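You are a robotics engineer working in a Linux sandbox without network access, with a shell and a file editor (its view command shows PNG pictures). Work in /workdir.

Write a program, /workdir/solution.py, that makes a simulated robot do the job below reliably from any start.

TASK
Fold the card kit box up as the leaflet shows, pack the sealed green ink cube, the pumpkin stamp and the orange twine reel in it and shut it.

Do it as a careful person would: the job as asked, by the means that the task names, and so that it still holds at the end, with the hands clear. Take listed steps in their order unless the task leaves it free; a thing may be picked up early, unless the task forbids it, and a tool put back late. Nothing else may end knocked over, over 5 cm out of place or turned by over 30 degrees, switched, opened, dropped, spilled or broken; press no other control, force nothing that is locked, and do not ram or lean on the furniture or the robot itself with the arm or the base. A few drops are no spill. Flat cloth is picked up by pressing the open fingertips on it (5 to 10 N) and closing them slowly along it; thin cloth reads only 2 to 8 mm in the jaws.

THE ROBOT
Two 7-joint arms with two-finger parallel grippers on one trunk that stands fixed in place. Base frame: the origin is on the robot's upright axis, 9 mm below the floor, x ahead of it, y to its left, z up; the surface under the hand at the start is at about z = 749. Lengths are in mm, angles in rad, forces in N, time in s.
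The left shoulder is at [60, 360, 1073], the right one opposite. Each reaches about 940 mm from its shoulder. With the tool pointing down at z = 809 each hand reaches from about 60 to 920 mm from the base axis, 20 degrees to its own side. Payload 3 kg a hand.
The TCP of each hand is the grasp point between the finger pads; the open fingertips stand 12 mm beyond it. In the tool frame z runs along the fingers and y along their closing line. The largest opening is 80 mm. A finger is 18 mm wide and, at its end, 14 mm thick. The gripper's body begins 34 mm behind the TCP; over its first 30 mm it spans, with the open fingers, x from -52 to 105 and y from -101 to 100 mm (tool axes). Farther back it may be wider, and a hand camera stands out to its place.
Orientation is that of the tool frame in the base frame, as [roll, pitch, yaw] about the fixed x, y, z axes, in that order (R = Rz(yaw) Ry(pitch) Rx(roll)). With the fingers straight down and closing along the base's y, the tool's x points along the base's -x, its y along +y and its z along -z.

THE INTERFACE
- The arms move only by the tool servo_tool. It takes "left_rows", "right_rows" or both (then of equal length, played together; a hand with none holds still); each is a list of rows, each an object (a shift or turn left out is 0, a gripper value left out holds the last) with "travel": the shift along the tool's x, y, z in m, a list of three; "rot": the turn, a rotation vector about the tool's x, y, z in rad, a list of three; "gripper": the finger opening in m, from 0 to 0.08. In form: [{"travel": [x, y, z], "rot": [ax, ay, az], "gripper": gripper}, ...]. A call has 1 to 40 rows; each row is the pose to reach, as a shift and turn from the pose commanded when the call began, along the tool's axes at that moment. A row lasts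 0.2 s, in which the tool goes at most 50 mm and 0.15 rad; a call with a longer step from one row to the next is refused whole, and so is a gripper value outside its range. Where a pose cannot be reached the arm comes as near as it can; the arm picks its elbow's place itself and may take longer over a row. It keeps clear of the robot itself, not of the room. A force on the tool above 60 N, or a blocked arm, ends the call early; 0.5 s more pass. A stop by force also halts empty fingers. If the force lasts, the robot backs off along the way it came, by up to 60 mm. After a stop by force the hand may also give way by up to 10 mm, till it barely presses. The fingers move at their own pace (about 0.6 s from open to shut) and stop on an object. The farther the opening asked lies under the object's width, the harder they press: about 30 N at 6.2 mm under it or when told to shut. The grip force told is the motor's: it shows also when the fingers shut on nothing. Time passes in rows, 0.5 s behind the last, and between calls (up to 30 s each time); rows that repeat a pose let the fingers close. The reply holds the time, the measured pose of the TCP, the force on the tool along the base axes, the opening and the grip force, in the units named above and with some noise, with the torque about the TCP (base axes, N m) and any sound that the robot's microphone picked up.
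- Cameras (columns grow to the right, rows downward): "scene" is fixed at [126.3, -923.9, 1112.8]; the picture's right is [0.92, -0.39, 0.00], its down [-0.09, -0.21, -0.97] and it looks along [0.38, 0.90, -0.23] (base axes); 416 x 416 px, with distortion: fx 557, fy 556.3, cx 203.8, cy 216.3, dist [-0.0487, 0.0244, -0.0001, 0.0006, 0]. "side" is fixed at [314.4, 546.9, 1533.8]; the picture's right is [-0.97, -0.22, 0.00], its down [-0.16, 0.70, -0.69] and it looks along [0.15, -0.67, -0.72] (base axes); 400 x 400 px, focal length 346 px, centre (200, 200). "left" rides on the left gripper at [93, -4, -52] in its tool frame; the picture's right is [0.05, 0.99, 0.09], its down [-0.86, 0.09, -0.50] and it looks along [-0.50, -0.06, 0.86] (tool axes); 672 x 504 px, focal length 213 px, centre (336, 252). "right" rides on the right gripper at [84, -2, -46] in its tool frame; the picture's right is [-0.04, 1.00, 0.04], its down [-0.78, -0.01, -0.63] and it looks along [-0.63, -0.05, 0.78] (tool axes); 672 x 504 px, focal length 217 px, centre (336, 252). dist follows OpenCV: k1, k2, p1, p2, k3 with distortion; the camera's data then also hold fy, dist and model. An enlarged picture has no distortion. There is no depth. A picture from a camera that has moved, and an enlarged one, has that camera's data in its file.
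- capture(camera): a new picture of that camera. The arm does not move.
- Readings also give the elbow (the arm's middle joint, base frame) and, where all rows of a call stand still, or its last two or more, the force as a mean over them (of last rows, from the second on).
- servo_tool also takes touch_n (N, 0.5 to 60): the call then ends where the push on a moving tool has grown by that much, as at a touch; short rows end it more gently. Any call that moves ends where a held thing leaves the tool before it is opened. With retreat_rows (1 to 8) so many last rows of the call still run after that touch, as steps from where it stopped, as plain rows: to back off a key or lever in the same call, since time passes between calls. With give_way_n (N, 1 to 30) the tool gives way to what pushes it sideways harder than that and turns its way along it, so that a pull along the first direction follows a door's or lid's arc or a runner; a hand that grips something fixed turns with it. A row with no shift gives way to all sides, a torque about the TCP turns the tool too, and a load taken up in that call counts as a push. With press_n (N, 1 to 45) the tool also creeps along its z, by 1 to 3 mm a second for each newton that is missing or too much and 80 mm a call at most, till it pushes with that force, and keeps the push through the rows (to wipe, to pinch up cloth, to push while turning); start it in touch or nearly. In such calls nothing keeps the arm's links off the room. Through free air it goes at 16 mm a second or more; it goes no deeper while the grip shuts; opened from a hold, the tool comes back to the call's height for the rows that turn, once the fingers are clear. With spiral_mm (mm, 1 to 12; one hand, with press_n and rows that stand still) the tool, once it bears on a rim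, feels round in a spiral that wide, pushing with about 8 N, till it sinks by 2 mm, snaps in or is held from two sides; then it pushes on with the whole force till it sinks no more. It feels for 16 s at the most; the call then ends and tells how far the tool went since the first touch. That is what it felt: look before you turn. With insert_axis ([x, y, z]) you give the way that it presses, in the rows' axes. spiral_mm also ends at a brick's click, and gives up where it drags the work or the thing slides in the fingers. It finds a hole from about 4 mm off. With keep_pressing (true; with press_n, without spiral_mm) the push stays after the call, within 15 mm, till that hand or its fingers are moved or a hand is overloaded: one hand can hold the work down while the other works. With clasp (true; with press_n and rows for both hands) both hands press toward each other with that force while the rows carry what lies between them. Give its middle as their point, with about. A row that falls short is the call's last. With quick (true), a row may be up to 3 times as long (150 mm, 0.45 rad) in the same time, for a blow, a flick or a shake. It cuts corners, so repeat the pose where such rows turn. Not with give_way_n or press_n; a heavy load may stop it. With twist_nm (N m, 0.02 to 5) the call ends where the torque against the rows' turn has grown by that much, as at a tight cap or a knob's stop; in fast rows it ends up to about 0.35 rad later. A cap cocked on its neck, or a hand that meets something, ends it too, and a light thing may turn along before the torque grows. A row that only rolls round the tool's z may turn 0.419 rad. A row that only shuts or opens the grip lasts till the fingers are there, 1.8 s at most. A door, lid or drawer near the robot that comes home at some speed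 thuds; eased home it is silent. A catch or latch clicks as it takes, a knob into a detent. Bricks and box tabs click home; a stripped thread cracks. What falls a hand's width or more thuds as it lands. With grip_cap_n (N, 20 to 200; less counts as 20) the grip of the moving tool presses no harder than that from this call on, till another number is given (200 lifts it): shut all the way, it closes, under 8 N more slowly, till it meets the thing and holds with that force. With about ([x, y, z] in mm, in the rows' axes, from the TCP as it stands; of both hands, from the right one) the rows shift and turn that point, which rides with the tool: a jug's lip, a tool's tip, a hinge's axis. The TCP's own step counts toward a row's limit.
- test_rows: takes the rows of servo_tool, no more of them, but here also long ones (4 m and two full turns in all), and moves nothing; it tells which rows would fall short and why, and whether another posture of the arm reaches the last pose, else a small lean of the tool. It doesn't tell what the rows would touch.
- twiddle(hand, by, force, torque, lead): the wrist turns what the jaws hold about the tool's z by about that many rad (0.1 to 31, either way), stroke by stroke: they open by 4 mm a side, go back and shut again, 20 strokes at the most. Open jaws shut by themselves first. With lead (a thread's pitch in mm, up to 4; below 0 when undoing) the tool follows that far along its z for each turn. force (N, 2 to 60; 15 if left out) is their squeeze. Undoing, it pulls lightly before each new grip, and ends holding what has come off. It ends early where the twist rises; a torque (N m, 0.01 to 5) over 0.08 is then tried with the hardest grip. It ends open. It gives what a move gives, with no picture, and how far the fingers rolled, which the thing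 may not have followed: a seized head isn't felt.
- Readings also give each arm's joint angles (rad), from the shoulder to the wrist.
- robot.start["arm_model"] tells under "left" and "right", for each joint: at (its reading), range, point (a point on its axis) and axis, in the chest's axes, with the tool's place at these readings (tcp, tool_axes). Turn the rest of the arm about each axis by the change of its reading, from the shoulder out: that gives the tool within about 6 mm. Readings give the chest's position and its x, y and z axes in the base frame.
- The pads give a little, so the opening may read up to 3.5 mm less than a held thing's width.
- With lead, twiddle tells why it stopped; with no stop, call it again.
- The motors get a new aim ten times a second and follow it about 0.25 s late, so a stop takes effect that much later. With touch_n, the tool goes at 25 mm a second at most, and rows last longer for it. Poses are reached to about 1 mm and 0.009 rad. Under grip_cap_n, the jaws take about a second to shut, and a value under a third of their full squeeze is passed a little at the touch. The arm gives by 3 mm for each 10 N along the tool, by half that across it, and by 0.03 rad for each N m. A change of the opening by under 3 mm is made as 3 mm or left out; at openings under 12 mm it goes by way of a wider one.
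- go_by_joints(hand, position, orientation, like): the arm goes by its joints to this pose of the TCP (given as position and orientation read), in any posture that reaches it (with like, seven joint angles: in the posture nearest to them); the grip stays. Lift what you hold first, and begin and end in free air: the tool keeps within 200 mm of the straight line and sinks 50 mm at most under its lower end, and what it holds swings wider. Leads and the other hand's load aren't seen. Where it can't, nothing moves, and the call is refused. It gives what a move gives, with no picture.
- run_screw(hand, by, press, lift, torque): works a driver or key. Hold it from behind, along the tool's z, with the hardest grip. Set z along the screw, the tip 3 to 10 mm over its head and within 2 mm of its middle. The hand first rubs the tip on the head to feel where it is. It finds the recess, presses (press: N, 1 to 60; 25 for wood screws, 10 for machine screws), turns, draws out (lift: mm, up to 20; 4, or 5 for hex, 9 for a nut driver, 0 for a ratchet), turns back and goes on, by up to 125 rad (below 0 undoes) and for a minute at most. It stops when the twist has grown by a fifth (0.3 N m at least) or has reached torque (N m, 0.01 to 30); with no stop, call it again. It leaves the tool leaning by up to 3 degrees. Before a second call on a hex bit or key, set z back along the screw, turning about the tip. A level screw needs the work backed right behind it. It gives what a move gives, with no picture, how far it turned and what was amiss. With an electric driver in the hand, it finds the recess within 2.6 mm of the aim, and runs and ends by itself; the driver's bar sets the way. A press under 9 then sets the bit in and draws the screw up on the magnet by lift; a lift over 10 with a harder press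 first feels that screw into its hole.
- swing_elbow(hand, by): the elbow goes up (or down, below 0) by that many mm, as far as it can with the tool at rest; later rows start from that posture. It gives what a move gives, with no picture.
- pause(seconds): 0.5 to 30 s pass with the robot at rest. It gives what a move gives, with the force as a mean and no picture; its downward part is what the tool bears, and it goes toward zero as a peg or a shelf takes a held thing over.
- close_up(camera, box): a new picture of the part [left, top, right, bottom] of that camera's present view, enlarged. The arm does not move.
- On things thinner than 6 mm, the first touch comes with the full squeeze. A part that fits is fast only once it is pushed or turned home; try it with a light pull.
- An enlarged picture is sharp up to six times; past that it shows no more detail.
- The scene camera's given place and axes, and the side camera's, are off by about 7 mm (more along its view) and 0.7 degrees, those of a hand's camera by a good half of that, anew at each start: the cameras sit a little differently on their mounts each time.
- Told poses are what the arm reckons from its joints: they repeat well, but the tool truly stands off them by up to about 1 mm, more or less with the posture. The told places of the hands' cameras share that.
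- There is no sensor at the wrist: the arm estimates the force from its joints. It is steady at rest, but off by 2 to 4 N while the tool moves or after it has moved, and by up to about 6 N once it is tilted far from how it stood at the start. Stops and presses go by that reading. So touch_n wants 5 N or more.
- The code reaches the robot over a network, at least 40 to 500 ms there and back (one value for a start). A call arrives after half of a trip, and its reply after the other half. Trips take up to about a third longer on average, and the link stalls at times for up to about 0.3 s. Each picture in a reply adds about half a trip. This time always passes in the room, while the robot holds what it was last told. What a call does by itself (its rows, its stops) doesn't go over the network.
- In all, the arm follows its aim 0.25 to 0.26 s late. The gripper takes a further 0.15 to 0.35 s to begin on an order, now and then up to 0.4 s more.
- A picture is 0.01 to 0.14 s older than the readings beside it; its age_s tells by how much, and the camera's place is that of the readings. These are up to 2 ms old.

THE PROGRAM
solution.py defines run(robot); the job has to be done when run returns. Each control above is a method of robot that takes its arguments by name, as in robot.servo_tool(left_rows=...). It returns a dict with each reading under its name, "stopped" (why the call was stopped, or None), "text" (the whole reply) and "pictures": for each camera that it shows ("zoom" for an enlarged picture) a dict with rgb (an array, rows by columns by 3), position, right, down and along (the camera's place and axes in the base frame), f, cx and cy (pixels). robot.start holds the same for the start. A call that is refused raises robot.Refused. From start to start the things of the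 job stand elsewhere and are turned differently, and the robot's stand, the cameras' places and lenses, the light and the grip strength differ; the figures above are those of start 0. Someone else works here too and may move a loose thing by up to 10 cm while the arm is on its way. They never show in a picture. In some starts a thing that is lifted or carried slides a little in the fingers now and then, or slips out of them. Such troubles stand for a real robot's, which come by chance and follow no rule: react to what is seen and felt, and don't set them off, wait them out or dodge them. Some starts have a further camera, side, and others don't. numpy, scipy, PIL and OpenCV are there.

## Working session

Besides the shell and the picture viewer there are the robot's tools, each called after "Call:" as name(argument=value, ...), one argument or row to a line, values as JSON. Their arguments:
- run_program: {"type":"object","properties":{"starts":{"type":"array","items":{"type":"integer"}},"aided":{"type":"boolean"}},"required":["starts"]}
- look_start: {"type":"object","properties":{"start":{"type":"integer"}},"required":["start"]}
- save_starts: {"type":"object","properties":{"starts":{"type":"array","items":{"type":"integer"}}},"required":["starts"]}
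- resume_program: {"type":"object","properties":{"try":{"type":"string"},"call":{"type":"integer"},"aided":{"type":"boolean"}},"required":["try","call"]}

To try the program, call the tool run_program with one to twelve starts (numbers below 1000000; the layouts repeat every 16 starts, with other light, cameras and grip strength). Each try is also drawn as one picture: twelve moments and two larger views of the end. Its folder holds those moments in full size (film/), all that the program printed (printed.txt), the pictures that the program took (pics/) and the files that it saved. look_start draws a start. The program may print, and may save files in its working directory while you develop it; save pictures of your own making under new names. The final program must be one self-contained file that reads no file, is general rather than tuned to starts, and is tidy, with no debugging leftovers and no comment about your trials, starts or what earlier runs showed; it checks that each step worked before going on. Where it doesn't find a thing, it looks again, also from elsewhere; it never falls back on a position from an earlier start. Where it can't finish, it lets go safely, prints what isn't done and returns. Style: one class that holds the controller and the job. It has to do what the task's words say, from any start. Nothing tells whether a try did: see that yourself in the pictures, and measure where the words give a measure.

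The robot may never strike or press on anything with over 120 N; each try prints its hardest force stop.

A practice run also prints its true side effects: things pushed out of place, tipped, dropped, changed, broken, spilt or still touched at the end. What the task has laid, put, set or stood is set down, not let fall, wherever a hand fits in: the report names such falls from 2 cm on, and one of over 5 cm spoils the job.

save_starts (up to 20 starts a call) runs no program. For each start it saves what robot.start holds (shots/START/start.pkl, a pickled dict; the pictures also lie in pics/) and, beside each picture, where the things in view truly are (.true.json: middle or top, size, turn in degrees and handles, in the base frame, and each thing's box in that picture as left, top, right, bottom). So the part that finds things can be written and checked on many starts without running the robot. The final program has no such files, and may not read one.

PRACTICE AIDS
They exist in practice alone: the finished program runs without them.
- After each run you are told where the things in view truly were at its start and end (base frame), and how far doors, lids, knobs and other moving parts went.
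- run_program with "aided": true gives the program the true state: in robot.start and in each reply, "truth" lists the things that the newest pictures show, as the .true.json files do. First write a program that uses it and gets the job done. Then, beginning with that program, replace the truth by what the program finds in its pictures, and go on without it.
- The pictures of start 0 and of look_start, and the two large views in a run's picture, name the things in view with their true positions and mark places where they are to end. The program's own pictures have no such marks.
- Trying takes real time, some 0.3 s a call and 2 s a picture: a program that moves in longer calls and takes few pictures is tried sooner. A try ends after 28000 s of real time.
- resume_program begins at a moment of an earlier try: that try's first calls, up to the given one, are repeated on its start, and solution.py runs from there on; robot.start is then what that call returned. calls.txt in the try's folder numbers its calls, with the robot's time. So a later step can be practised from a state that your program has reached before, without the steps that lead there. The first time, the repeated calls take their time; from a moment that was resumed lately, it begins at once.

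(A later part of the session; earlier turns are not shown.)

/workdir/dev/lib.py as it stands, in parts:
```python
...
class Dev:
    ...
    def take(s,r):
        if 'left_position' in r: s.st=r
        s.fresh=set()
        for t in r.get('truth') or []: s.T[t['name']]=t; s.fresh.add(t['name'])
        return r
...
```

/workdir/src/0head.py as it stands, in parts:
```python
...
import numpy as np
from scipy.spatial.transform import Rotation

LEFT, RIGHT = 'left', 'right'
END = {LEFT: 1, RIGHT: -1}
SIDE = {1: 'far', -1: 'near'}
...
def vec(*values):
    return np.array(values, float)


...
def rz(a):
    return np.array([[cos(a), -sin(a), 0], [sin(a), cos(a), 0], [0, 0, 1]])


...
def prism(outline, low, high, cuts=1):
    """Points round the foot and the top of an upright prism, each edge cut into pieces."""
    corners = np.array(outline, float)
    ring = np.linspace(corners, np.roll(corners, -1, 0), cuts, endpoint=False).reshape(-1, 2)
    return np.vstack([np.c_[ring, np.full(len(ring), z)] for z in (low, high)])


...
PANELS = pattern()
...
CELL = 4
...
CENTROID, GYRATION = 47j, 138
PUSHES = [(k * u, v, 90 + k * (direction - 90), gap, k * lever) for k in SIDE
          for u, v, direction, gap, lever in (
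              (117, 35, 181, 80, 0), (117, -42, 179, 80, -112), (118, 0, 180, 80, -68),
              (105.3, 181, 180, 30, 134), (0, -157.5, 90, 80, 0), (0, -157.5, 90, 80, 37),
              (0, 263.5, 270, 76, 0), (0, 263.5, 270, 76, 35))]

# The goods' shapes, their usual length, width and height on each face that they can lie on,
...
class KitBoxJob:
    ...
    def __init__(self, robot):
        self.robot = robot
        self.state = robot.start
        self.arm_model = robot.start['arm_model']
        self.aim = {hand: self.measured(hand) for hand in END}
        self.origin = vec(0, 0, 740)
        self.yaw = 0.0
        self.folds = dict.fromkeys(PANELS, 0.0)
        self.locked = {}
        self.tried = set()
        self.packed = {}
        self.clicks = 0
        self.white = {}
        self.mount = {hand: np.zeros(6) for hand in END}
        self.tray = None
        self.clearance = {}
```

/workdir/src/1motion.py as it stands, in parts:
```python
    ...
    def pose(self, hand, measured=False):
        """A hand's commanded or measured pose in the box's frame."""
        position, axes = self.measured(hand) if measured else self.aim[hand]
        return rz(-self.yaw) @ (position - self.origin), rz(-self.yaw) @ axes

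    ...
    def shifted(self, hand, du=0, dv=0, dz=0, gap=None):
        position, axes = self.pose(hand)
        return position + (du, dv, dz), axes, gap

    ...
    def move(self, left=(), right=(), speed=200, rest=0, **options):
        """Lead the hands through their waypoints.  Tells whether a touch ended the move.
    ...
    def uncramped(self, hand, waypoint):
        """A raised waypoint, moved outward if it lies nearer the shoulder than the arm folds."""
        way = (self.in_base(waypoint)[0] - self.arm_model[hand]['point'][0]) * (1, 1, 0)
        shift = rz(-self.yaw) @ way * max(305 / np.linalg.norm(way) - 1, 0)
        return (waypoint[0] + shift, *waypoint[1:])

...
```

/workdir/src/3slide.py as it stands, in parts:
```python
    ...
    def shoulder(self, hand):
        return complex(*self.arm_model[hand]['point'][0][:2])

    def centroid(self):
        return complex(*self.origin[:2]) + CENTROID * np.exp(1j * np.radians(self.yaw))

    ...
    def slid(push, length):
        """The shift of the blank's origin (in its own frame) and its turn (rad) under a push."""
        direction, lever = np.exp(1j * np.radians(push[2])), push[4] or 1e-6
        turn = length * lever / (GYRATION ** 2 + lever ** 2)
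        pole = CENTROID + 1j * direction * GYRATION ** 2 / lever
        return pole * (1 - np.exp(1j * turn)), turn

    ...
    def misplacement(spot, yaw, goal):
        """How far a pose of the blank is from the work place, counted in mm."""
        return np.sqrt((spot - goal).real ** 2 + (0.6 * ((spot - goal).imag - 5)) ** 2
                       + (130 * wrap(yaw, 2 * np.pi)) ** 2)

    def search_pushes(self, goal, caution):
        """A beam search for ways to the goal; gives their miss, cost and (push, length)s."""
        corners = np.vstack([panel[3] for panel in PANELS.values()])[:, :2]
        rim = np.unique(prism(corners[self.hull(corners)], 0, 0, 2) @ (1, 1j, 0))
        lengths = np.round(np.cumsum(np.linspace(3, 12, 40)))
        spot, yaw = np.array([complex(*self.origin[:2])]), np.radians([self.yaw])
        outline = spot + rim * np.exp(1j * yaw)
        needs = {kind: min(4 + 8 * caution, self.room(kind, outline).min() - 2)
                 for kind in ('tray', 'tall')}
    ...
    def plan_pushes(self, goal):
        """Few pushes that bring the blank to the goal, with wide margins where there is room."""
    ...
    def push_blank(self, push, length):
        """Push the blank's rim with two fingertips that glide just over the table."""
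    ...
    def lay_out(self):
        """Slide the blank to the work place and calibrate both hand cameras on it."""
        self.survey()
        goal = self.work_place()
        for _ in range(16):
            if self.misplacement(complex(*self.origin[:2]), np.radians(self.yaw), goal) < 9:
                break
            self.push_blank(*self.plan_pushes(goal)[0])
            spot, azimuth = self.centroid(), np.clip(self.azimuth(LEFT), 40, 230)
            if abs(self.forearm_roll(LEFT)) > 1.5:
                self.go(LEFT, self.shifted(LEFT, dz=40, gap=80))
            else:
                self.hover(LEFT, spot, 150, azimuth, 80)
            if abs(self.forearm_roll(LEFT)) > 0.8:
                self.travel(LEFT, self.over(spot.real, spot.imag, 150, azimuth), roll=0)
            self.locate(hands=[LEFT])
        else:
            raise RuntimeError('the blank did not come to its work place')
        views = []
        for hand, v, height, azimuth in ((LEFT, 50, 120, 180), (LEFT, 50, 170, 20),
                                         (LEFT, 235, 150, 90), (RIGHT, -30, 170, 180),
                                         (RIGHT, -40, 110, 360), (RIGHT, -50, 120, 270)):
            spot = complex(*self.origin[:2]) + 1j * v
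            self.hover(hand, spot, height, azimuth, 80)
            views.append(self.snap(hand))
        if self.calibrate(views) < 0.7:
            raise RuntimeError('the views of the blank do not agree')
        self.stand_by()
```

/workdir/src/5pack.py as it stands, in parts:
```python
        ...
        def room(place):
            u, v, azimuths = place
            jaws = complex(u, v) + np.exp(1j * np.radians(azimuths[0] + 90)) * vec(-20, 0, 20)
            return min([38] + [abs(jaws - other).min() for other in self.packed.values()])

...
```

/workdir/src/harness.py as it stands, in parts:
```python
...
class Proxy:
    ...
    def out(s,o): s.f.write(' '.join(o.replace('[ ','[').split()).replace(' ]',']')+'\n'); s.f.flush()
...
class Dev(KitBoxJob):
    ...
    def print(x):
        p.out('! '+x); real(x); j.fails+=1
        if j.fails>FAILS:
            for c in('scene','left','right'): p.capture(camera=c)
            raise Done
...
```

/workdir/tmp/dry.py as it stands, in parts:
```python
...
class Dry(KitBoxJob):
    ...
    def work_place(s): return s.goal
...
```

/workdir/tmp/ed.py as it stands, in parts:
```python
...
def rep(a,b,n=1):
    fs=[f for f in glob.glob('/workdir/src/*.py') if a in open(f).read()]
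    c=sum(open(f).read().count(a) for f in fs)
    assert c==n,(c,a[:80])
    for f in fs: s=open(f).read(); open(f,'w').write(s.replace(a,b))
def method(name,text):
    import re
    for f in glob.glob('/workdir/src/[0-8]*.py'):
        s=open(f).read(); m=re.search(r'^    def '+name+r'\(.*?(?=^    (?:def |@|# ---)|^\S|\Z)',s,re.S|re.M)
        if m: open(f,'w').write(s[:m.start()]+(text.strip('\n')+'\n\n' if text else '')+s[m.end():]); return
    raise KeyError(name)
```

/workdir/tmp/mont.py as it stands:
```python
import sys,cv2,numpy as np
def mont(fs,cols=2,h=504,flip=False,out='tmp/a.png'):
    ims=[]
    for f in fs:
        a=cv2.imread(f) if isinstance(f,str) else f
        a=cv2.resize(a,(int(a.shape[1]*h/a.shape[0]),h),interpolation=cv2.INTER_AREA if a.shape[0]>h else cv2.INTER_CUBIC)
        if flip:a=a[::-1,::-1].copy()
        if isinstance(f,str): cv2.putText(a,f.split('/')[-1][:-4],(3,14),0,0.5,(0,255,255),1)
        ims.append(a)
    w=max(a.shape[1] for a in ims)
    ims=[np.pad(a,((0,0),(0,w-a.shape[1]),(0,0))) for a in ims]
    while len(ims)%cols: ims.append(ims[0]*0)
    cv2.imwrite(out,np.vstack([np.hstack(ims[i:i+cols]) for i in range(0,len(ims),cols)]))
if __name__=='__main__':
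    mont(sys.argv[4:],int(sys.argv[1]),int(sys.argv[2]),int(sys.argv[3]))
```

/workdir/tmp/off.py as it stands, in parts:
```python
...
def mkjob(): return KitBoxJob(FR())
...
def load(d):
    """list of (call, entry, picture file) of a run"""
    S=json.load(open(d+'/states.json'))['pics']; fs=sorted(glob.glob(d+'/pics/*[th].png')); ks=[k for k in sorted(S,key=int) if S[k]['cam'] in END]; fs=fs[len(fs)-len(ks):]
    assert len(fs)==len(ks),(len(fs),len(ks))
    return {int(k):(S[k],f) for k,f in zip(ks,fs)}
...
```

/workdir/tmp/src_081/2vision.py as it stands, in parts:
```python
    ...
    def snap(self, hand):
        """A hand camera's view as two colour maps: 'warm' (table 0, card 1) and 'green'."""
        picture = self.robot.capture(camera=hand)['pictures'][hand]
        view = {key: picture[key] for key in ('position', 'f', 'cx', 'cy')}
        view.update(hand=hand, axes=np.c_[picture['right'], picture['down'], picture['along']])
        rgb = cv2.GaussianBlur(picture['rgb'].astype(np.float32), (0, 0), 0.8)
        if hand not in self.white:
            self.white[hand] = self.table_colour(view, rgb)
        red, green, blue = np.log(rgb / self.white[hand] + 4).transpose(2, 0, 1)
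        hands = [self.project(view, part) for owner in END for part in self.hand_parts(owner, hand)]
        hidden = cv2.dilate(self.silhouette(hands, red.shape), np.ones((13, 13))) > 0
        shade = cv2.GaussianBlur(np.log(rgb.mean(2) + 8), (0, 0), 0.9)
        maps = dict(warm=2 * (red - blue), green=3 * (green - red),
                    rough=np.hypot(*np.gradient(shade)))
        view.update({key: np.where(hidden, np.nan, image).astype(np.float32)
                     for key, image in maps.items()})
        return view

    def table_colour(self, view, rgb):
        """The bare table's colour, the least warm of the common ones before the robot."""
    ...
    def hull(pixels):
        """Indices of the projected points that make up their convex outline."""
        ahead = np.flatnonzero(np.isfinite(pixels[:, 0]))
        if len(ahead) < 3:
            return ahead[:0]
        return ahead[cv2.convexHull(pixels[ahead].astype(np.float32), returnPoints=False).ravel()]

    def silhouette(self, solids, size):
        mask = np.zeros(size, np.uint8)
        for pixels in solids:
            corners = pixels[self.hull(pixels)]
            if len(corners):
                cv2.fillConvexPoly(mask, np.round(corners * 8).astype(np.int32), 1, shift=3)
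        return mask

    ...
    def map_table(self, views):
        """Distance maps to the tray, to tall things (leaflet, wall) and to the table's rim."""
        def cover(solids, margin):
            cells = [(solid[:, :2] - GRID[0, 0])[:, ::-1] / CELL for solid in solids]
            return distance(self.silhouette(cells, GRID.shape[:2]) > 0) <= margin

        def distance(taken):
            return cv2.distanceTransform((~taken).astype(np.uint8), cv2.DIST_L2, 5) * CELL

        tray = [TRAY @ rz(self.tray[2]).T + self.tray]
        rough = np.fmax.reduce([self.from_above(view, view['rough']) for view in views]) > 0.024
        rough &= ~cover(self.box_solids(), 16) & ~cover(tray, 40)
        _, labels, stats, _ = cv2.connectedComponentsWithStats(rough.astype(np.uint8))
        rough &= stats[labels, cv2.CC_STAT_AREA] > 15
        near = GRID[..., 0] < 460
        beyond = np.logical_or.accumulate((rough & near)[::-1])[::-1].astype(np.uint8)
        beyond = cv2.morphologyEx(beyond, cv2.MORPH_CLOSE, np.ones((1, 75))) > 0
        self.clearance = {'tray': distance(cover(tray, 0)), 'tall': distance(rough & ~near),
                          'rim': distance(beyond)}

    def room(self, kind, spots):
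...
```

View /workdir/tmp/a.png

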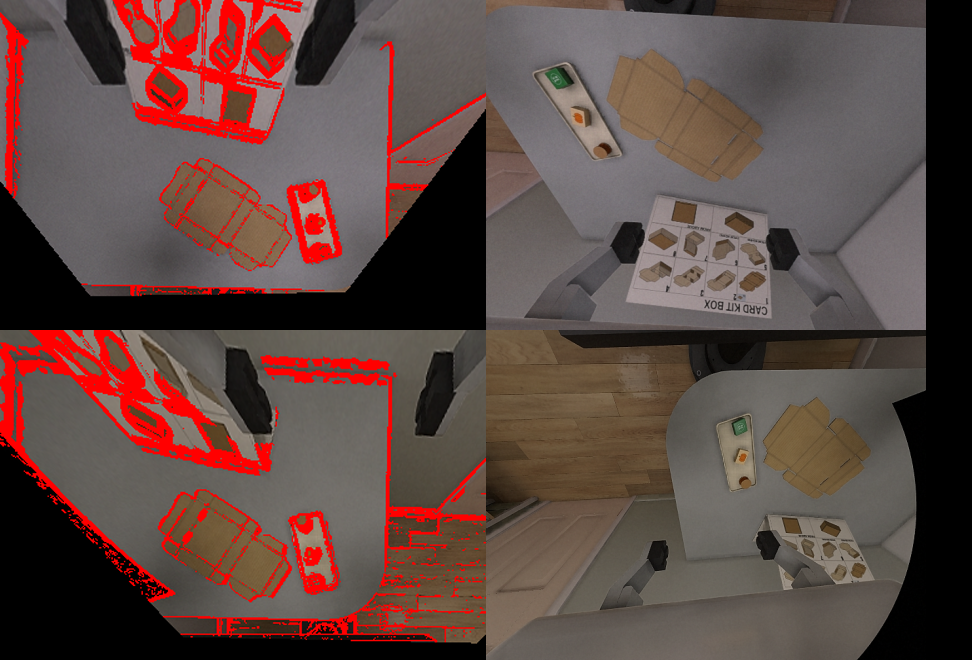

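```bash
cd /workdir/tmp; cat > t32.py <<'E'
import cv2,glob,numpy as np,json
from mont import mont
ims=[]
for d in sorted(glob.glob('/workdir/runs/078_*')+glob.glob('/workdir/runs/08[16]_*')):
    o=[]
    for f in sorted(glob.glob(d+'/pics/*[th].png')):
        im=cv2.imread(f); m=cv2.blur(im.max(2),(9,9)); a=(m<4).mean()
        if a>0.001: o.append(f'{f.split("/")[-1][:5]}:{a:.2f}'); ims.append(im)
    if o: print(d.split('/')[-1],*o[:12])
mont(ims[:6],3,200,out='/workdir/tmp/a.png')
E
python3 t32.py; cat ../runs/086_start120/pics/004_right.json | tr -d ' \n'
```

```text
078_start106 381_r:0.01
078_start97 408_r:0.02 427_r:0.00
078_start98 459_r:0.00
081_start105 543_r:0.00
081_start108 474_r:0.00
081_start109 399_r:0.00
081_start110 413_r:0.01
081_start111 478_r:0.00
081_start99 408_r:0.00
086_start116 464_r:0.00
086_start119 412_r:0.01 419_r:0.01
086_start120 000_r:0.04 004_r:0.04 185_r:0.04 342_r:0.04 495_r:0.04 575_r:0.04 577_r:0.04 579_r:0.04 584_r:0.04 606_r:0.04 627_r:0.04 643_r:0.04
086_start121 476_r:0.00
086_start124 484_r:0.01 491_r:0.00
086_start127 522_r:0.00 528_r:0.00
{"position":[306.6,-233.8,1144.2],"right":[0.0482,0.9958,0.0783],"down":[0.8358,-0.0831,0.5428],"along":[0.5471,0.0392,-0.8362],"f":195.6,"cx":336.0,"cy":252.0,"age_s":0.042}
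```

View /workdir/tmp/a.png

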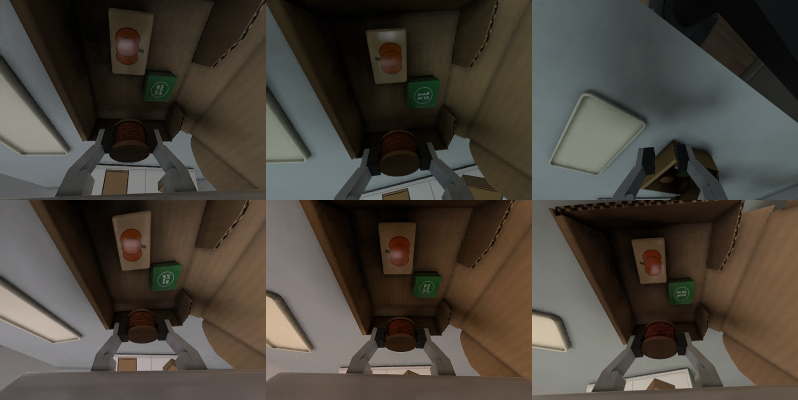

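```bash
cd /workdir; cp -r src tmp/src_086; cat tmp/ed.py; grep -n "work_place\|misplacement\|slid(\|plan_pushes" src/*.py; sed -n 75,95p src/2vision.py; cat src/8main.py
```

```text
import glob
def rep(a,b,n=1):
    fs=[f for f in glob.glob('/workdir/src/*.py') if a in open(f).read()]
    c=sum(open(f).read().count(a) for f in fs)
    assert c==n,(c,a[:80])
    for f in fs: s=open(f).read(); open(f,'w').write(s.replace(a,b))
def method(name,text):
    import re
    for f in glob.glob('/workdir/src/[0-8]*.py'):
        s=open(f).read(); m=re.search(r'^    def '+name+r'\(.*?(?=^    (?:def |@|# ---)|^\S|\Z)',s,re.S|re.M)
        if m: open(f,'w').write(s[:m.start()]+(text.strip('\n')+'\n\n' if text else '')+s[m.end():]); return
    raise KeyError(name)
src/3slide.py:9:    def work_place(self):
src/3slide.py:23:    def slid(push, length):
src/3slide.py:31:    def misplacement(spot, yaw, goal):
src/3slide.py:52:                shift, turn = self.slid(push, lengths)
src/3slide.py:68:                miss = self.misplacement(spots, yaws, goal)
src/3slide.py:84:    def plan_pushes(self, goal):
src/3slide.py:143:            shift, turn = self.slid(push, along)
src/3slide.py:150:        easy = np.degrees(np.angle(radial) - self.slid(push, length / 2)[1]) + 135 - self.yaw
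src/3slide.py:167:        shift, turn = self.slid(push, length)
src/3slide.py:174:        goal = self.work_place()
src/3slide.py:176:            if self.misplacement(complex(*self.origin[:2]), np.radians(self.yaw), goal) < 9:
src/3slide.py:178:            self.push_blank(*self.plan_pushes(goal)[0])
src/4fold.py:204:        goal = self.work_place()
src/4fold.py:205:        if self.misplacement(complex(*self.origin[:2]), np.radians(self.yaw), goal) < 9:
src/harness.py:60:    def plan_pushes(s,g): p=super().plan_pushes(g); s.robot.out(f'~ plan {g} {[(a[0],a[1],a[4],int(b)) for a,b in p]}'); return p
        return ahead[cv2.convexHull(pixels[ahead].astype(np.float32), returnPoints=False).ravel()]

    def silhouette(self, solids, size):
        mask = np.zeros(size, np.uint8)
        for pixels in solids:
            corners = pixels[self.hull(pixels)]
            if len(corners):
                cv2.fillConvexPoly(mask, np.round(corners * 8).astype(np.int32), 1, shift=3)
        return mask

    def match(self, solids, likeness, allowed=True):
        """Search the whole table for a flat shape; gives its (x, y, yaw) and a score up to 1."""
        likeness = np.nan_to_num(likeness).astype(np.float32)
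        reach = int(np.abs(np.vstack(solids)).max() * 1.15 / CELL) + 6
        padded = np.pad(likeness, reach)
        found = []
        for yaw in range(-180, 180, 4):
            inside = self.silhouette([(s @ rz(yaw).T)[:, 1::-1] / CELL + reach for s in solids],
                                     (2 * reach + 1,) * 2)
            ring = cv2.dilate(inside, np.ones((11, 11))) - inside
            stencil = (inside / inside.sum() - ring / ring.sum()).astype(np.float32)
    # ------------------------------------------------------------------ the job

    def let_go(self):
        """Set down what is held, open the fingers and lift both hands."""
        for hand in (RIGHT, LEFT):
            self.aim[hand] = self.measured(hand)
            if self.state[f'{hand}_gripper_force'] > 10 and self.gap(hand) < 60:
                if self.gap(hand) > 19:
                    self.go(hand, self.shifted(hand, dz=10 - self.pose(hand)[0][2]), touch_n=7)
                self.go(hand, self.shifted(hand, gap=self.gap(hand) + 18), rest=3)
            self.release(hand)
        lifts = {hand: self.shifted(hand, dz=max(110 - self.pose(hand)[0][2], 1)) for hand in END}
        self.move(**{hand: [self.uncramped(hand, lifts[hand])] for hand in END}, speed=80)

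    def attempt(self, panels, step, *arguments):
        """Do a step; after a setback let go, measure the panels it works on and try again."""
        for setbacks in range(8):
            try:
                if setbacks:
                    self.let_go()
                    if step != self.lay_out:
                        self.stand_by({name: angle for name, angle in self.folds.items()
                                       if name.endswith(panels) and name not in self.locked})
                step(*arguments)
                return True
            except (RuntimeError, self.robot.Refused) as setback:
                print(f'{step.__name__}: {setback}')
        return False

    def steps(self):
        """The leaflet's steps: their names, the panels they bend, and the calls that do them."""
        return [('laying the blank out', (), self.lay_out),
                ('folding the near side up', 'near side', self.fold_side, -1),
                ('folding the far side up', 'far side', self.fold_side, 1),
                ('folding the back ears in', 'back ear', self.fold_ears, LEFT),
                ('folding the front ears in', 'front ear', self.fold_ears, RIGHT),
                ('locking the front wall', ('front wall', 'wall top', 'inner wall', 'side'),
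                 self.fold_front),
                ('squaring the back ears', 'back ear', self.tuck_back_ears),
                ('folding the back wall', ('back wall', 'flap'), self.crease_back_wall),
                ('folding the wings and the flap', 'wing', self.fold_lid_rims),
                ('raising the lid', 'back wall', self.raise_lid),
                *((f'packing the {name}', (), self.pack, name) for name in PLACES),
                ('shutting the box', ('back wall', 'lid', 'wing'), self.shut)]

    def run(self):
        steps = self.steps()
        while steps and self.attempt(*steps[0][1:]):
            del steps[0]
        if not steps:
            print('The box is folded, packed and shut.')
            return
        try:
            self.let_go()
        except (RuntimeError, self.robot.Refused) as setback:
            print(f'let_go: {setback}')
        print('Not done: ' + ', '.join(step[0] for step in steps) + '.')


def run(robot):
    KitBoxJob(robot).run()
```

```bash
cd /workdir; cat src/1motion.py; grep -E '^[#~!]' runs/086_start127/log.txt | cut -c1-170 | sed '/^# 1 /q'
```

```text
    # ------------------------------------------------------------------ moving

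    def measured(self, hand):
        axes = Rotation.from_euler('xyz', self.state[f'{hand}_orientation']).as_matrix()
        return vec(*self.state[f'{hand}_position']), axes

    def pose(self, hand, measured=False):
        """A hand's commanded or measured pose in the box's frame."""
        position, axes = self.measured(hand) if measured else self.aim[hand]
        return rz(-self.yaw) @ (position - self.origin), rz(-self.yaw) @ axes

    def in_base(self, waypoint):
        return self.origin + rz(self.yaw) @ waypoint[0], rz(self.yaw) @ waypoint[1]

    def over(self, x, y, height, azimuth, gap=None):
        """The waypoint with the fingertips straight over a base-frame spot on the table."""
        spot = rz(-self.yaw) @ vec(x - self.origin[0], y - self.origin[1], height)
        return at(spot, facing(azimuth - self.yaw), gap)

    def shifted(self, hand, du=0, dv=0, dz=0, gap=None):
        position, axes = self.pose(hand)
        return position + (du, dv, dz), axes, gap

    def force(self, hand):
        return rz(-self.yaw) @ self.state[f'{hand}_wrist_force']

    def gap(self, hand):
        return self.state[f'{hand}_finger_gap']

    def forearm_roll(self, hand):
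        return self.state[f'{hand}_joint angles'][4]

    def interpolate(self, waypoints, speed):
        """Cut the ways into steps of one row each; the hands reach their waypoints together."""
        paths = {hand: [self.shifted(hand)] for hand in waypoints}
        for i in range(max(map(len, waypoints.values()))):
            legs = []
            for hand, points in waypoints.items():
                position, axes, gap = points[min(i, len(points) - 1)]
                begin, turned, _ = paths[hand][-1]
                turn = Rotation.from_matrix(turned.T @ axes).as_rotvec()
                legs.append((hand, begin, turned, position - begin, turn, gap))
            count = 1 + int(max(max(np.linalg.norm(leg[3]) / (speed * 0.2),
                                    np.linalg.norm(leg[4]) / 0.14) for leg in legs))
            for hand, begin, turned, shift, turn, gap in legs:
                for share in np.arange(1, count + 1) / count:
                    axes = turned @ Rotation.from_rotvec(turn * share).as_matrix()
                    paths[hand].append((begin + shift * share, axes, gap))
        return {hand: path[1:] for hand, path in paths.items()}

    def play(self, paths, options):
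        """Send one call's rows; gives why the hands did not get to their end, or None."""
        rows = {f'{hand}_rows': [] for hand in paths}
        for hand, path in paths.items():
            begin, turned = self.pose(hand)
            for position, axes, gap in path:
                rows[f'{hand}_rows'].append({
                    'travel': list(turned.T @ (position - begin) / 1000),
                    'rot': list(Rotation.from_matrix(turned.T @ axes).as_rotvec()),
                    **({} if gap is None else {'gripper': gap / 1000})})
        self.state = self.robot.servo_tool(**rows, **options)
        self.aim.update({hand: self.in_base(path[-1]) for hand, path in paths.items()})
        self.clicks += self.state['text'].partition('heard:')[2].split('\n')[0].count('click')
        if 'out of reach' in self.state['text']:
            return 'a pose was out of reach'
        return self.state['stopped']

    def move(self, left=(), right=(), speed=200, rest=0, **options):
        """Lead the hands through their waypoints.  Tells whether a touch ended the move.

        Card that springs out of the fingers stops the robot too; then both hands carry on.
        """
        waypoints = {hand: points for hand, points in ((LEFT, left), (RIGHT, right)) if points}
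        paths = {hand: path + path[-1:] * rest
                 for hand, path in self.interpolate(waypoints, speed).items()}
        while any(paths.values()):
            stop = self.play({hand: path[:40] for hand, path in paths.items()}, options)
            if not stop:
                paths = {hand: path[40:] for hand, path in paths.items()}
                continue
            holders = {hand: [self.shifted(hand)] for hand in END if hand not in paths}
            self.aim = {hand: self.measured(hand) for hand in END}
            if 'as much as was asked' in self.state['text']:
                return True
            if 'held thing left' not in stop:
                raise RuntimeError(stop)
            if holders:
                self.move(**holders, speed=20)
            row = max(int(re.search(r'\d+', stop + ' 1')[0]), 1)
            paths = self.interpolate({hand: path[row - 1:] or path[-1:]
                                      for hand, path in paths.items()}, speed)
        return False

    def go(self, hand, *waypoints, **options):
        return self.move(**{hand: waypoints}, **options)

    def kinematics(self, hand, joints):
        """The TCP, the tool's axes and the Jacobian for seven joint angles."""
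        model = self.arm_model[hand]
        turn, shift, lines = np.eye(3), vec(*self.state['chest position']), []
        for axis, point, angle in zip(np.array(model['axis']), np.array(model['point']),
                                      joints - model['at']):
            lines.append((turn @ axis, turn @ point + shift))
            step = Rotation.from_rotvec(axis * angle).as_matrix()
            turn, shift = turn @ step, shift + turn @ (point - step @ point)
        tcp = turn @ model['tcp'] + shift
        jacobian = np.array([np.r_[np.cross(a, tcp - p) / 300, a] for a, p in lines]).T
        return tcp, turn @ np.transpose(model['tool_axes']), jacobian

    def posture_for(self, hand, position, axes, roll):
        """Joint angles that reach a pose with the forearm rolled so far, or None."""
        low, high = np.transpose(self.arm_model[hand]['range'])
        for wrist in (-0.8, -2.6, 1.0):
            joints = vec(0, 0.8, 0.6, 2, roll, 0.6, wrist)
            for _ in range(60):
                tcp, turned, jacobian = self.kinematics(hand, joints)
                miss = np.r_[(position - tcp) / 300,
                             Rotation.from_matrix(axes @ turned.T).as_rotvec()]
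                if np.linalg.norm(miss) < 1e-3:
                    return joints
                jacobian[:, 4] = 0
                step = jacobian.T @ np.linalg.solve(jacobian @ jacobian.T + 1e-4 * np.eye(6), miss)
                joints = np.clip(joints + step * min(1, 0.4 / abs(step).max()), low, high)
        return None

    def travel(self, hand, waypoint, roll=-0.9):
        """Go through free air by the joints, ending with the forearm rolled so far (rad).

        More roll puts the elbow out and the wrist clear of the other arm; less of it keeps the
        elbow off the room's wall.
        """
        position, axes = self.in_base(waypoint)
        posture = {}
        for share in (1, 0.7, 0.4):
            joints = self.posture_for(hand, position, axes, roll * share)
            if joints is not None:
                posture['like'] = list(joints)
                break
        self.state = self.robot.go_by_joints(
            hand=hand, position=list(position),
            orientation=list(Rotation.from_matrix(axes).as_euler('xyz')), **posture)
        self.aim[hand] = position, axes
        if self.state['stopped']:
            self.aim = {hand: self.measured(hand) for hand in END}
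            raise RuntimeError(self.state['stopped'])

    def inward(self, hand):
        """The level direction from a hand to its shoulder."""
        way = rz(-self.yaw) @ (self.arm_model[hand]['point'][0] - self.aim[hand][0]) * (1, 1, 0)
        return way / np.linalg.norm(way)

    def uncramped(self, hand, waypoint):
        """A raised waypoint, moved outward if it lies nearer the shoulder than the arm folds."""
        way = (self.in_base(waypoint)[0] - self.arm_model[hand]['point'][0]) * (1, 1, 0)
        shift = rz(-self.yaw) @ way * max(305 / np.linalg.norm(way) - 1, 0)
        return (waypoint[0] + shift, *waypoint[1:])

    def press(self, hand, waypoint, newtons):
        """Press straight down with a force, at the waypoint where the fingertips just touch.

        The arm gives both upward and away from its shoulder, which the aim makes up for.
        """
        position, axes, gap = waypoint
        self.go(hand, (position + (0, 0, 8), axes, gap))
        wanted, inward = self.force(hand) + (0, 0, newtons), self.inward(hand)
        self.go(hand, waypoint, (position + newtons * (0.1 * inward - (0, 0, 0.4)), axes, gap),
                speed=20)
        excess = self.force(hand) - wanted
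        if np.linalg.norm(excess) > 4:
            mend = excess * (0.2, 0.2, 0.45) - 0.1 * inward * excess[2]
            self.go(hand, self.shifted(hand, *np.clip(mend, -8, 8)), speed=10)

    def release(self, hand, *onward):
        """Take a hand's push off without dragging what it holds, lift it and go on."""
        position, axes = self.pose(hand, measured=True)[0], self.pose(hand)[1]
        self.go(hand, (position, axes, None), (position + (0, 0, 8), axes, None), speed=60)
        if onward:
            self.go(hand, *onward)

    def feel(self, hand, waypoint, speed=8):
        """Ease the fingers down a little past a waypoint; gives how far over it they rest."""
        self.go(hand, (waypoint[0] - (0, 0, 2), *waypoint[1:]), speed=speed)
        return self.pose(hand, measured=True)[0][2] - waypoint[0][2]

    def stand_by(self, expected=None, behind=(0, 235)):
        """Lift the hands to their look-outs before and behind the box, and look at it."""
        lookouts = {LEFT: at((*behind, 150), outward(LEFT, 0), 80),
                    RIGHT: at((0, -75, 120), outward(RIGHT, 5), 80)}
        self.move(**{hand: [point] for hand, point in lookouts.items()}, speed=240)
        for hand, point in lookouts.items():
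            self.aim[hand] = self.measured(hand)
            if not -1.3 < self.forearm_roll(hand) < -0.6:
                try:
                    self.travel(hand, point)
                except self.robot.Refused:
                    self.travel(hand, self.over(480, 300 * END[hand], 340, 180), roll=0)
                    self.travel(hand, point)
        self.locate(expected)

    def require(self, name, low, high=180):
        if not low <= self.folds[name] <= high:
            raise RuntimeError(f'the {name} stands at {self.folds[name]:.0f} degrees')

# 0 lay_out() call 0 t0 elbow0
~ calib z745.5 [-1.1 -1.3 3.5 0.1 0.2 -0.3] [-5.6 -0.9 1.3 -0.2 -0.1 0.2] q1.00 at[494.1 189.1 745.5] -108.7
~ locate q1.00 at[493.9 188.9 745.5] -108.7
~ plan (524+188j) [(-117, -42, 112, 104), (105.3, 181, 134, 300), (0, -157.5, 37, 89), (-118, 0, 68, 63), (0, 263.5, 35, 63)]
~ locate q0.99 at[485.3 109.2 745.5] -87.8
~ plan (524+188j) [(105.3, 181, 134, 276), (-118, 0, 68, 104), (0, -157.5, 37, 40), (105.3, 181, 134, 46)]
~ locate q0.83 at[420.2 196.9 745.5] -35.8
~ plan (524+188j) [(-117, 35, 0, 76), (0, -157.5, 37, 144), (105.3, 181, 134, 96), (0, 263.5, 0, 76)]
! stopped in row 9 (left hand): the force on the tool passed its limit at 60 N (the readings are from after the stop); the commanded pose is now the measured one
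! lay_out: stopped in row 9 (left hand): the force on the tool passed its limit at 60 N (the readings are from after the stop); the commanded pose is now the measured one
! left hand out of reach, approached as far as the arm can: row 3 (row 3: joint 4 at its end (1 is at the shoulder); short by 6.0 mm and 0.0 rad)
! lay_out: a pose was out of reach
! left hand out of reach, approached as far as the arm can: row 2 (row 2: joint 4 at its end (1 is at the shoulder); short by 6.0 mm and 0.0 rad)
! lay_out: a pose was out of reach
! left hand out of reach, approached as far as the arm can: row 2 (row 2: joint 4 at its end (1 is at the shoulder); short by 6.0 mm and 0.0 rad)
! lay_out: a pose was out of reach
~ calib z745.7 [-0.6 -1.2 3.4 0.1 0.1 -0.4] [-5.9 -0.3 2.3 -0.2 -0.1 0.2] q0.89 at[420.3 196.2 745.7] -35.8
~ locate q0.86 at[420.4 196.1 745.7] -35.8
~ plan (524+188j) [(-117, 35, 0, 51), (-117, -42, 112, 89), (0, -157.5, 37, 69), (105.3, 181, 134, 51)]
! stopped in row 1 (left hand): the arm was blocked (arm near the robot's body); the commanded pose is now the measured one
! lay_out: stopped in row 1 (left hand): the arm was blocked (arm near the robot's body); the commanded pose is now the measured one
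~ calib z745.8 [-0.4 -1.3 3.2 0.1 0.1 -0.4] [-5.3 -0.2 3.6 -0.3 -0. 0.1] q0.89 at[420.4 196.5 745.8] -35.8
~ locate q0.87 at[420.5 196.6 745.8] -35.7
~ plan (524+188j) [(-117, 35, 0, 76), (0, -157.5, 37, 144), (105.3, 181, 134, 96), (0, 263.5, 0, 76)]
~ locate q0.99 at[483.7 152.8 745.8] -35.2
~ plan (524+188j) [(0, -157.5, 37, 46), (117, 35, 0, 57), (-117, -42, 112, 104), (105.3, 181, 134, 40)]
~ locate q1.00 at[507.7 186.3 745.8] -30.6
~ plan (524+188j) [(117, 35, 0, 57), (-117, -42, 112, 111), (105.3, 181, 134, 40)]
~ locate q1.00 at[458.9 214.8 745.8] -30.6
~ plan (524+188j) [(-117, -42, 112, 111), (105.3, 181, 134, 40)]
~ locate q0.99 at[541.3 190.4 745.8] -8.8
~ plan (524+188j) [(105.3, 181, 134, 46)]
~ locate q0.99 at[522.9 186.9 745.8] 0.0
~ calib z745.8 [-1.1 -1.3 3.4 0.1 0.1 -0.2] [-3.3 1.4 3.3 -0.1 0. 0.1] q1.00 at[522.5 187.1 745.8] -0.2
~ locate q1.00 at[522.5 186.6 745.8] -0.2
# 1 fold_side(-1,) call 140 t281 elbow629
```

```bash
cd /workdir; grep -m1 -B3 -A16 "stopped in row 9" runs/086_start127/log.txt | cut -c1-120;  grep -m1 -B5 "arm was blocked" runs/086_start127/log.txt | cut -c1-120; sed -n 196,225p src/4fold.py
```

```text
34 hover:742 l[-110.1 44.9 62.] F[0 0 0] g79.9 w-0.0 |
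35 push_blank:789 l[-133.3 33.9 20.1] F[0 0 0] g79.9 w-0.1 |
36 feel:331 l[-132.3 34. 12.7] F[1 1 1] g79.9 w-0.1 |
! stopped in row 9 (left hand): the force on the tool passed its limit at 60 N (the readings are from after the stop); t
! lay_out: stopped in row 9 (left hand): the force on the tool passed its limit at 60 N (the readings are from after the
37 release:325 r[303.1 -455.9 294.9] F[0 3 -1] g79.9 w-0.3 |
38 release:325 l[-132.3 34.2 20.3] F[1 -1 0] g79.9 w-0.1 |
39 let_go:1493 l[-122. 38.8 59.2] F[-1 0 0] g79.9 w-0.3 r[303. -455.9 294.5] F[1 2 0] g79.9 w-0.3 |
! left hand out of reach, approached as far as the arm can: row 3 (row 3: joint 4 at its end (1 is at the shoulder); sho
! lay_out: a pose was out of reach
40 release:325 r[303. -455.9 302.5] F[0 0 -2] g79.9 w-0.3 |
41 release:325 l[-122. 38.7 60.4] F[-1 0 0] g79.9 w-0.3 |
! left hand out of reach, approached as far as the arm can: row 2 (row 2: joint 4 at its end (1 is at the shoulder); sho
! lay_out: a pose was out of reach
42 release:325 r[303.3 -455.7 311.4] F[0 0 -4] g79.9 w-0.3 |
43 release:325 l[-121.6 39.3 62.8] F[-1 0 0] g79.9 w-0.4 |
! left hand out of reach, approached as far as the arm can: row 2 (row 2: joint 4 at its end (1 is at the shoulder); sho
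! lay_out: a pose was out of reach
44 release:325 r[302.8 -455.9 319.1] F[0 0 -3] g79.9 w-0.3 |
45 release:325 l[-120.9 38.8 70.6] F[0 -1 0] g79.9 w-0.6 |
~ calib z745.7 [-0.6 -1.2 3.4 0.1 0.1 -0.4] [-5.9 -0.3 2.3 -0.2 -0.1 0.2] q0.89 at[420.3 196.2 745.7] -35.8
~ locate q0.86 at[420.4 196.1 745.7] -35.8
~ plan (524+188j) [(-117, 35, 0, 51), (-117, -42, 112, 89), (0, -157.5, 37, 69), (105.3, 181, 134, 51)]
63 hover:742 l[-109.8 45.5 62.1] F[-1 1 0] g79.9 w-0.5 |
64 push_blank:789 l[-109.9 45.6 62.1] F[-1 1 0] g79.9 w-0.5 |
! stopped in row 1 (left hand): the arm was blocked (arm near the robot's body); the commanded pose is now the measured 
        self.locked = locked
        self.folds.update(locked)

    def carry_box(self):
        """If the box is off its work place, slide it there by its front wall."""
        def astride(z, gap):
            return at((0, -63, z), facing(360), gap)

        goal = self.work_place()
        if self.misplacement(complex(*self.origin[:2]), np.radians(self.yaw), goal) < 9:
            return
        self.go(RIGHT, astride(70, 40), astride(22, 40))
        self.go(RIGHT, astride(22, 0), rest=3, grip_cap_n=20)
        if self.gap(RIGHT) < 6:
            raise RuntimeError('the front wall is not between the fingers')
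        self.origin[:2], self.yaw = (goal.real, goal.imag), 0
        self.go(RIGHT, self.shifted(RIGHT, dz=1), astride(23, 0), astride(22, 0), speed=100)
        self.go(RIGHT, astride(22, 40), rest=3)
        self.go(RIGHT, astride(70, 40))
        self.stand_by()

    def tuck_back_ears(self):
        """Bend the back ears far over, so that they rest square and clear of the back wall."""
        def point(angle):
            return at((k * (75 - 44 * sin(angle)), 63.5 + 44 * cos(angle) + 9 * sin(angle), 24),
                      axes)

        axes = outward(LEFT, 10)
        self.carry_box()
        self.hold_wall(28)
```

```bash
cd /workdir/tmp; cat > e.py <<'E'
from ed import *
rep("""        lifts = {hand: self.shifted(hand, dz=max(110 - self.pose(hand)[0][2], 1)) for hand in END}
        self.move(**{hand: [self.uncramped(hand, lifts[hand])] for hand in END}, speed=80)
""","""        lifts = {hand: np.maximum(vec(55, 110) - self.pose(hand)[0][2], 1) for hand in END}
        self.move(**{hand: [self.uncramped(hand, self.shifted(hand, dz=dz)) for dz in lifts[hand]]
                     for hand in END}, speed=80)
""")
rep("""            self.white[hand] = self.table_colour(view, rgb)
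""","""            self.white[hand] = self.table_colour(view, rgb)
            self.blind[hand] = cv2.erode(cv2.blur(rgb.max(2), (15, 15)), np.ones((21, 21))) < 4
""")
rep("""        hidden = cv2.dilate(self.silhouette(hands, red.shape), np.ones((13, 13))) > 0
""","""        hidden = cv2.dilate(self.silhouette(hands, red.shape) | self.blind[hand], np.ones((13, 13)))
""")
rep("""        self.white = {}
""","""        self.white = {}
        self.blind = {}
""")
rep("""        self.clearance = {'tray': distance(cover(tray, 0)), 'tall': distance(rough & ~near),
                          'rim': distance(beyond)}
""","""        taken = {'tray': cover(tray, 0), 'tall': rough & ~near, 'rim': beyond}
        self.clearance = {kind: distance(area) - distance(~area) for kind, area in taken.items()}
""")
rep("from scipy.spatial","from scipy.ndimage import gaussian_filter\nfrom scipy.spatial")
rep("""              (0, 263.5, 270, 76, 0), (0, 263.5, 270, 76, 35))]
""","""              (0, 263.5, 270, 76, 0), (0, 263.5, 270, 76, 35), (95, -117, 90, 0, 93))]
STROKES = np.round(np.cumsum(np.r_[0, np.linspace(4, 15, 23)]))
SPOTS, YAWS = np.broadcast_arrays(
    np.add.outer(np.arange(330, 781, 10), 1j * np.arange(-200, 521, 10))[..., None],
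    np.radians(np.arange(0, 360, 4)))
HOPELESS = 120.0
""")
rep("""        pole = CENTROID + 1j * direction * GYRATION ** 2 / lever
""","""        pole = CENTROID + (1j - 0.06 * np.sign(push[4])) * direction * GYRATION ** 2 / lever
""")
method('search_pushes','''
    def toll(self, push, spots, yaws):
        """The cost of making a push at these poses of the blank, which grows as room gets short."""
        turned, direction = np.exp(1j * yaws), np.exp(1j * np.radians(push[2]))
        middle = spots + CENTROID * turned
        hand = spots + (complex(*push[:2]) - 18 * direction) * turned
        stretch = abs(hand - self.shoulder(LEFT))
        lacks = [(320 - stretch) / 3, stretch - 755, (hand.imag - 490) / 10,
                 110 - self.room('tall', hand), (440 - middle.real) / 3,
                 (125 - self.room('rim', middle)) / 3]
        for finger in (hand + k * 1j * direction * turned * (push[3] / 2 + 7) for k in SIDE):
            lacks += [28 - self.room('tray', finger), 11 - self.room('rim', finger)]
        lack = np.maximum(np.max(lacks, 0), self.crowding(spots, yaws))
        return np.where(lack < 13, (np.maximum(lack, 0) / 4) ** 2, HOPELESS)

    def crowding(self, spots, yaws):
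        """By how much the blank's rim lacks room to the tray and the leaflet at these poses."""
        def lack(spots, yaws):
            turned = np.exp(1j * yaws)
            return 17 - np.min([self.room('things', spots + point * turned) for point in rim], 0)

        corners = np.vstack([panel[3] for panel in PANELS.values()])[:, :2]
        rim = np.unique(prism(corners[self.hull(corners)], 0, 0, 2) @ (1, 1j, 0))
        present = lack(complex(*self.origin[:2]), np.radians(self.yaw))
        return lack(spots, yaws) - max(present - 11, 0)

    def pushed(self, push, spots, yaws):
        """The poses that the blank passes under a push, one for each of the strokes."""
        shift, turn = self.slid(push, STROKES[STROKES < (230 if push[3] else 100)])
        return spots[..., None] + shift * np.exp(1j * yaws[..., None]), yaws[..., None] + turn

    def effort(self, spots, yaws, goal, tolls, chart):
        """The effort to bring the blank from these poses to the goal, by a push and the chart."""
        def cells(spots, yaws):
            offset = (spots - SPOTS[0, 0, 0]) / 10
            index = np.round([offset.real, offset.imag, np.degrees(yaws) / 4]).astype(int)
            return np.ravel_multi_index(index, SPOTS.shape, ('clip', 'clip', 'wrap'))

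        least = np.minimum((self.misplacement(spots, yaws, goal) / 6) ** 3, HOPELESS)
        start = cells(spots, yaws)
        for push, toll in tolls.items():
            free = toll.take(start) < HOPELESS
            poses = self.pushed(push, spots[free], yaws[free])
            way = cells(*poses)
            ahead = np.minimum(chart.take(way), (self.misplacement(*poses, goal) / 6) ** 3)
            ahead += 3 + np.maximum.accumulate(toll.take(way), 1)
            least[free] = np.minimum(least[free], ahead.min(1))
        return least

    def chart_pushes(self, goal):
        """For a grid of poses, each push's toll and the effort left, blurred as pushes stray."""
        tolls = {push: self.toll(push, SPOTS, YAWS) for push in PUSHES}
        chart = np.full(SPOTS.shape, HOPELESS)
        for _ in range(12):
            chart = gaussian_filter(self.effort(SPOTS, YAWS, goal, tolls, chart), 0.36, mode='wrap')
        return tolls, chart
''')
method('plan_pushes','''
    def next_push(self, goal, tolls, chart):
        """The best push and its stroke, or None if the blank lies as well as it can."""
        here = np.array(complex(*self.origin[:2])), np.array(np.radians(self.yaw))
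        least, best = min((self.misplacement(*here, goal) / 6) ** 3, HOPELESS), None
        for push in PUSHES:
            poses = self.pushed(push, *here)
            efforts = self.effort(*poses, goal, tolls, chart)
            efforts += 3 + np.maximum.accumulate(self.toll(push, *poses))
            if efforts[1:].min() < least:
                least, best = efforts[1:].min(), (push, STROKES[1 + efforts[1:].argmin()])
        if least == HOPELESS:
            raise RuntimeError('there is no room to slide the blank')
        return best
''')
rep("""        for _ in range(16):
            if self.misplacement(complex(*self.origin[:2]), np.radians(self.yaw), goal) < 9:
                break
            self.push_blank(*self.plan_pushes(goal)[0])
""","""        tolls, chart = self.chart_pushes(goal)
        for _ in range(20):
            push = self.next_push(goal, tolls, chart)
            if not push:
                break
            self.push_blank(*push)
""")
rep("""        taken = {'tray': cover(tray, 0), 'tall': rough & ~near, 'rim': beyond}
""","""        taken = {'tray': cover(tray, 0), 'tall': rough & ~near, 'rim': beyond}
        taken['things'] = taken['tray'] | taken['tall']
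""")
rep("PUSHES = [(k * u","PUSHES = {(k * u"); rep("(95, -117, 90, 0, 93))]","(95, -117, 90, 0, 93))}")
rep("""    def plan_pushes(s,g): p=super().plan_pushes(g); s.robot.out(f'~ plan {g} {[(a[0],a[1],a[4],int(b)) for a,b in p]}'); return p""","""    def next_push(s,g,*a): p=super().next_push(g,*a); s.robot.out(f'~ plan {g} {p} cpu{time.process_time():.0f}'); return p""")
E
python3 e.py
cat > t33.py <<'E'
"""planner sim: t33.py nSeeds nRandom [layouts]"""
from off import *
from multiprocessing import Pool
import os
R=pickle.load(open('maps.pkl','rb'))
P=json.load(open('/workdir/runs/081_start104/states.json'))['pics']; e=[P[k] for k in sorted(P,key=int) if P[k]['tag'].startswith('locate')][0]
R[16]=R[8]; R[8]=pickle.loads(base64.b64decode(e['job']))
V=os.environ.get('V')
def D(t): return cv2.distanceTransform((~t).astype(np.uint8), cv2.DIST_L2, 5) * CELL
def one(k):
    j=mkjob(); j.__dict__.update(R[k]); T={a:b<=0 for a,b in j.clearance.items()}; T['things']=T['tray']|T['tall']; j.clearance={a:D(b)-D(~b) for a,b in T.items()}
    t0=time.process_time(); goal=j.work_place(); ch=j.chart_pushes(goal); t1=time.process_time(); o0,y0=j.origin.copy(),j.yaw; out=[]
    pts=np.vstack([p[3] for p in PANELS.values()])@(1,1j,0)
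    for seed in range(int(sys.argv[1])+int(sys.argv[2])):
        g=np.random.default_rng(seed+100*k); j.origin,j.yaw=o0.copy(),y0
        while seed>=int(sys.argv[1]):
            j.yaw=g.uniform(-150,150); c=complex(g.uniform(430,680),g.uniform(-30,350)); s=c-CENTROID*np.exp(1j*np.radians(j.yaw)); j.origin[:2]=s.real,s.imag
            q=s+pts*np.exp(1j*np.radians(j.yaw))
            if j.room('things',q).min()>12 and j.room('rim',q).min()>-15 and j.room('tray',q).min()<90: break
        if seed==int(sys.argv[1]): out.append('|')
        st=(np.round(j.centroid()),round(j.yaw)); worst=99
        for n in range(25):
            try: pl=j.next_push(goal,*ch)
            except RuntimeError: n=f'STUCK{n}{st}'; break
            if V: print(j.origin[:2].round(),round(j.yaw),goal,pl)
            if not pl: break
            p,L=pl; s,t=j.slid(p,L); j.origin+=rz(j.yaw)@(s.real,s.imag,0); j.origin[:2]+=g.normal(0,.03*L+.7,2); j.yaw+=np.degrees(t)*g.normal(.96,.05)+g.normal(0,.3+.005*L)
            worst=min(worst,j.room('things',complex(*j.origin[:2])+pts*np.exp(1j*np.radians(j.yaw))).min())
        m=j.misplacement(complex(*j.origin[:2]),np.radians(j.yaw),goal)
        out.append(f'{n}'+(f'(m{m:.0f})' if m>12 else '')+(f'(hit{worst:.0f})' if worst<0 else ''))
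    return f'{k} {t1-t0:.0f}s: '+' '.join(out)
if __name__=='__main__':
    with Pool(2) as p: print('\n'.join(p.map(one,[k for k in sorted(R) if not sys.argv[3:] or str(k) in sys.argv[3:]],1)))
E
time python3 t33.py 4 8 8 16 9 15
```

```text
8 16s: 11 9 10 10 | 9 6 6 5 4 4 5 3
9 23s: 8 7 8 7 | 3 6 2 3 6 8 2 7
15 25s: 7 6 6 6 | 7 2 2 4 5 7 5 10
16 9s: 15 12 15 18 | 24(m27) 10 24(m16) 4 17 24(m47)(hit-4) 15 24(m342)
real	0m50.377s
user	1m29.501s
sys	0m4.976s
```

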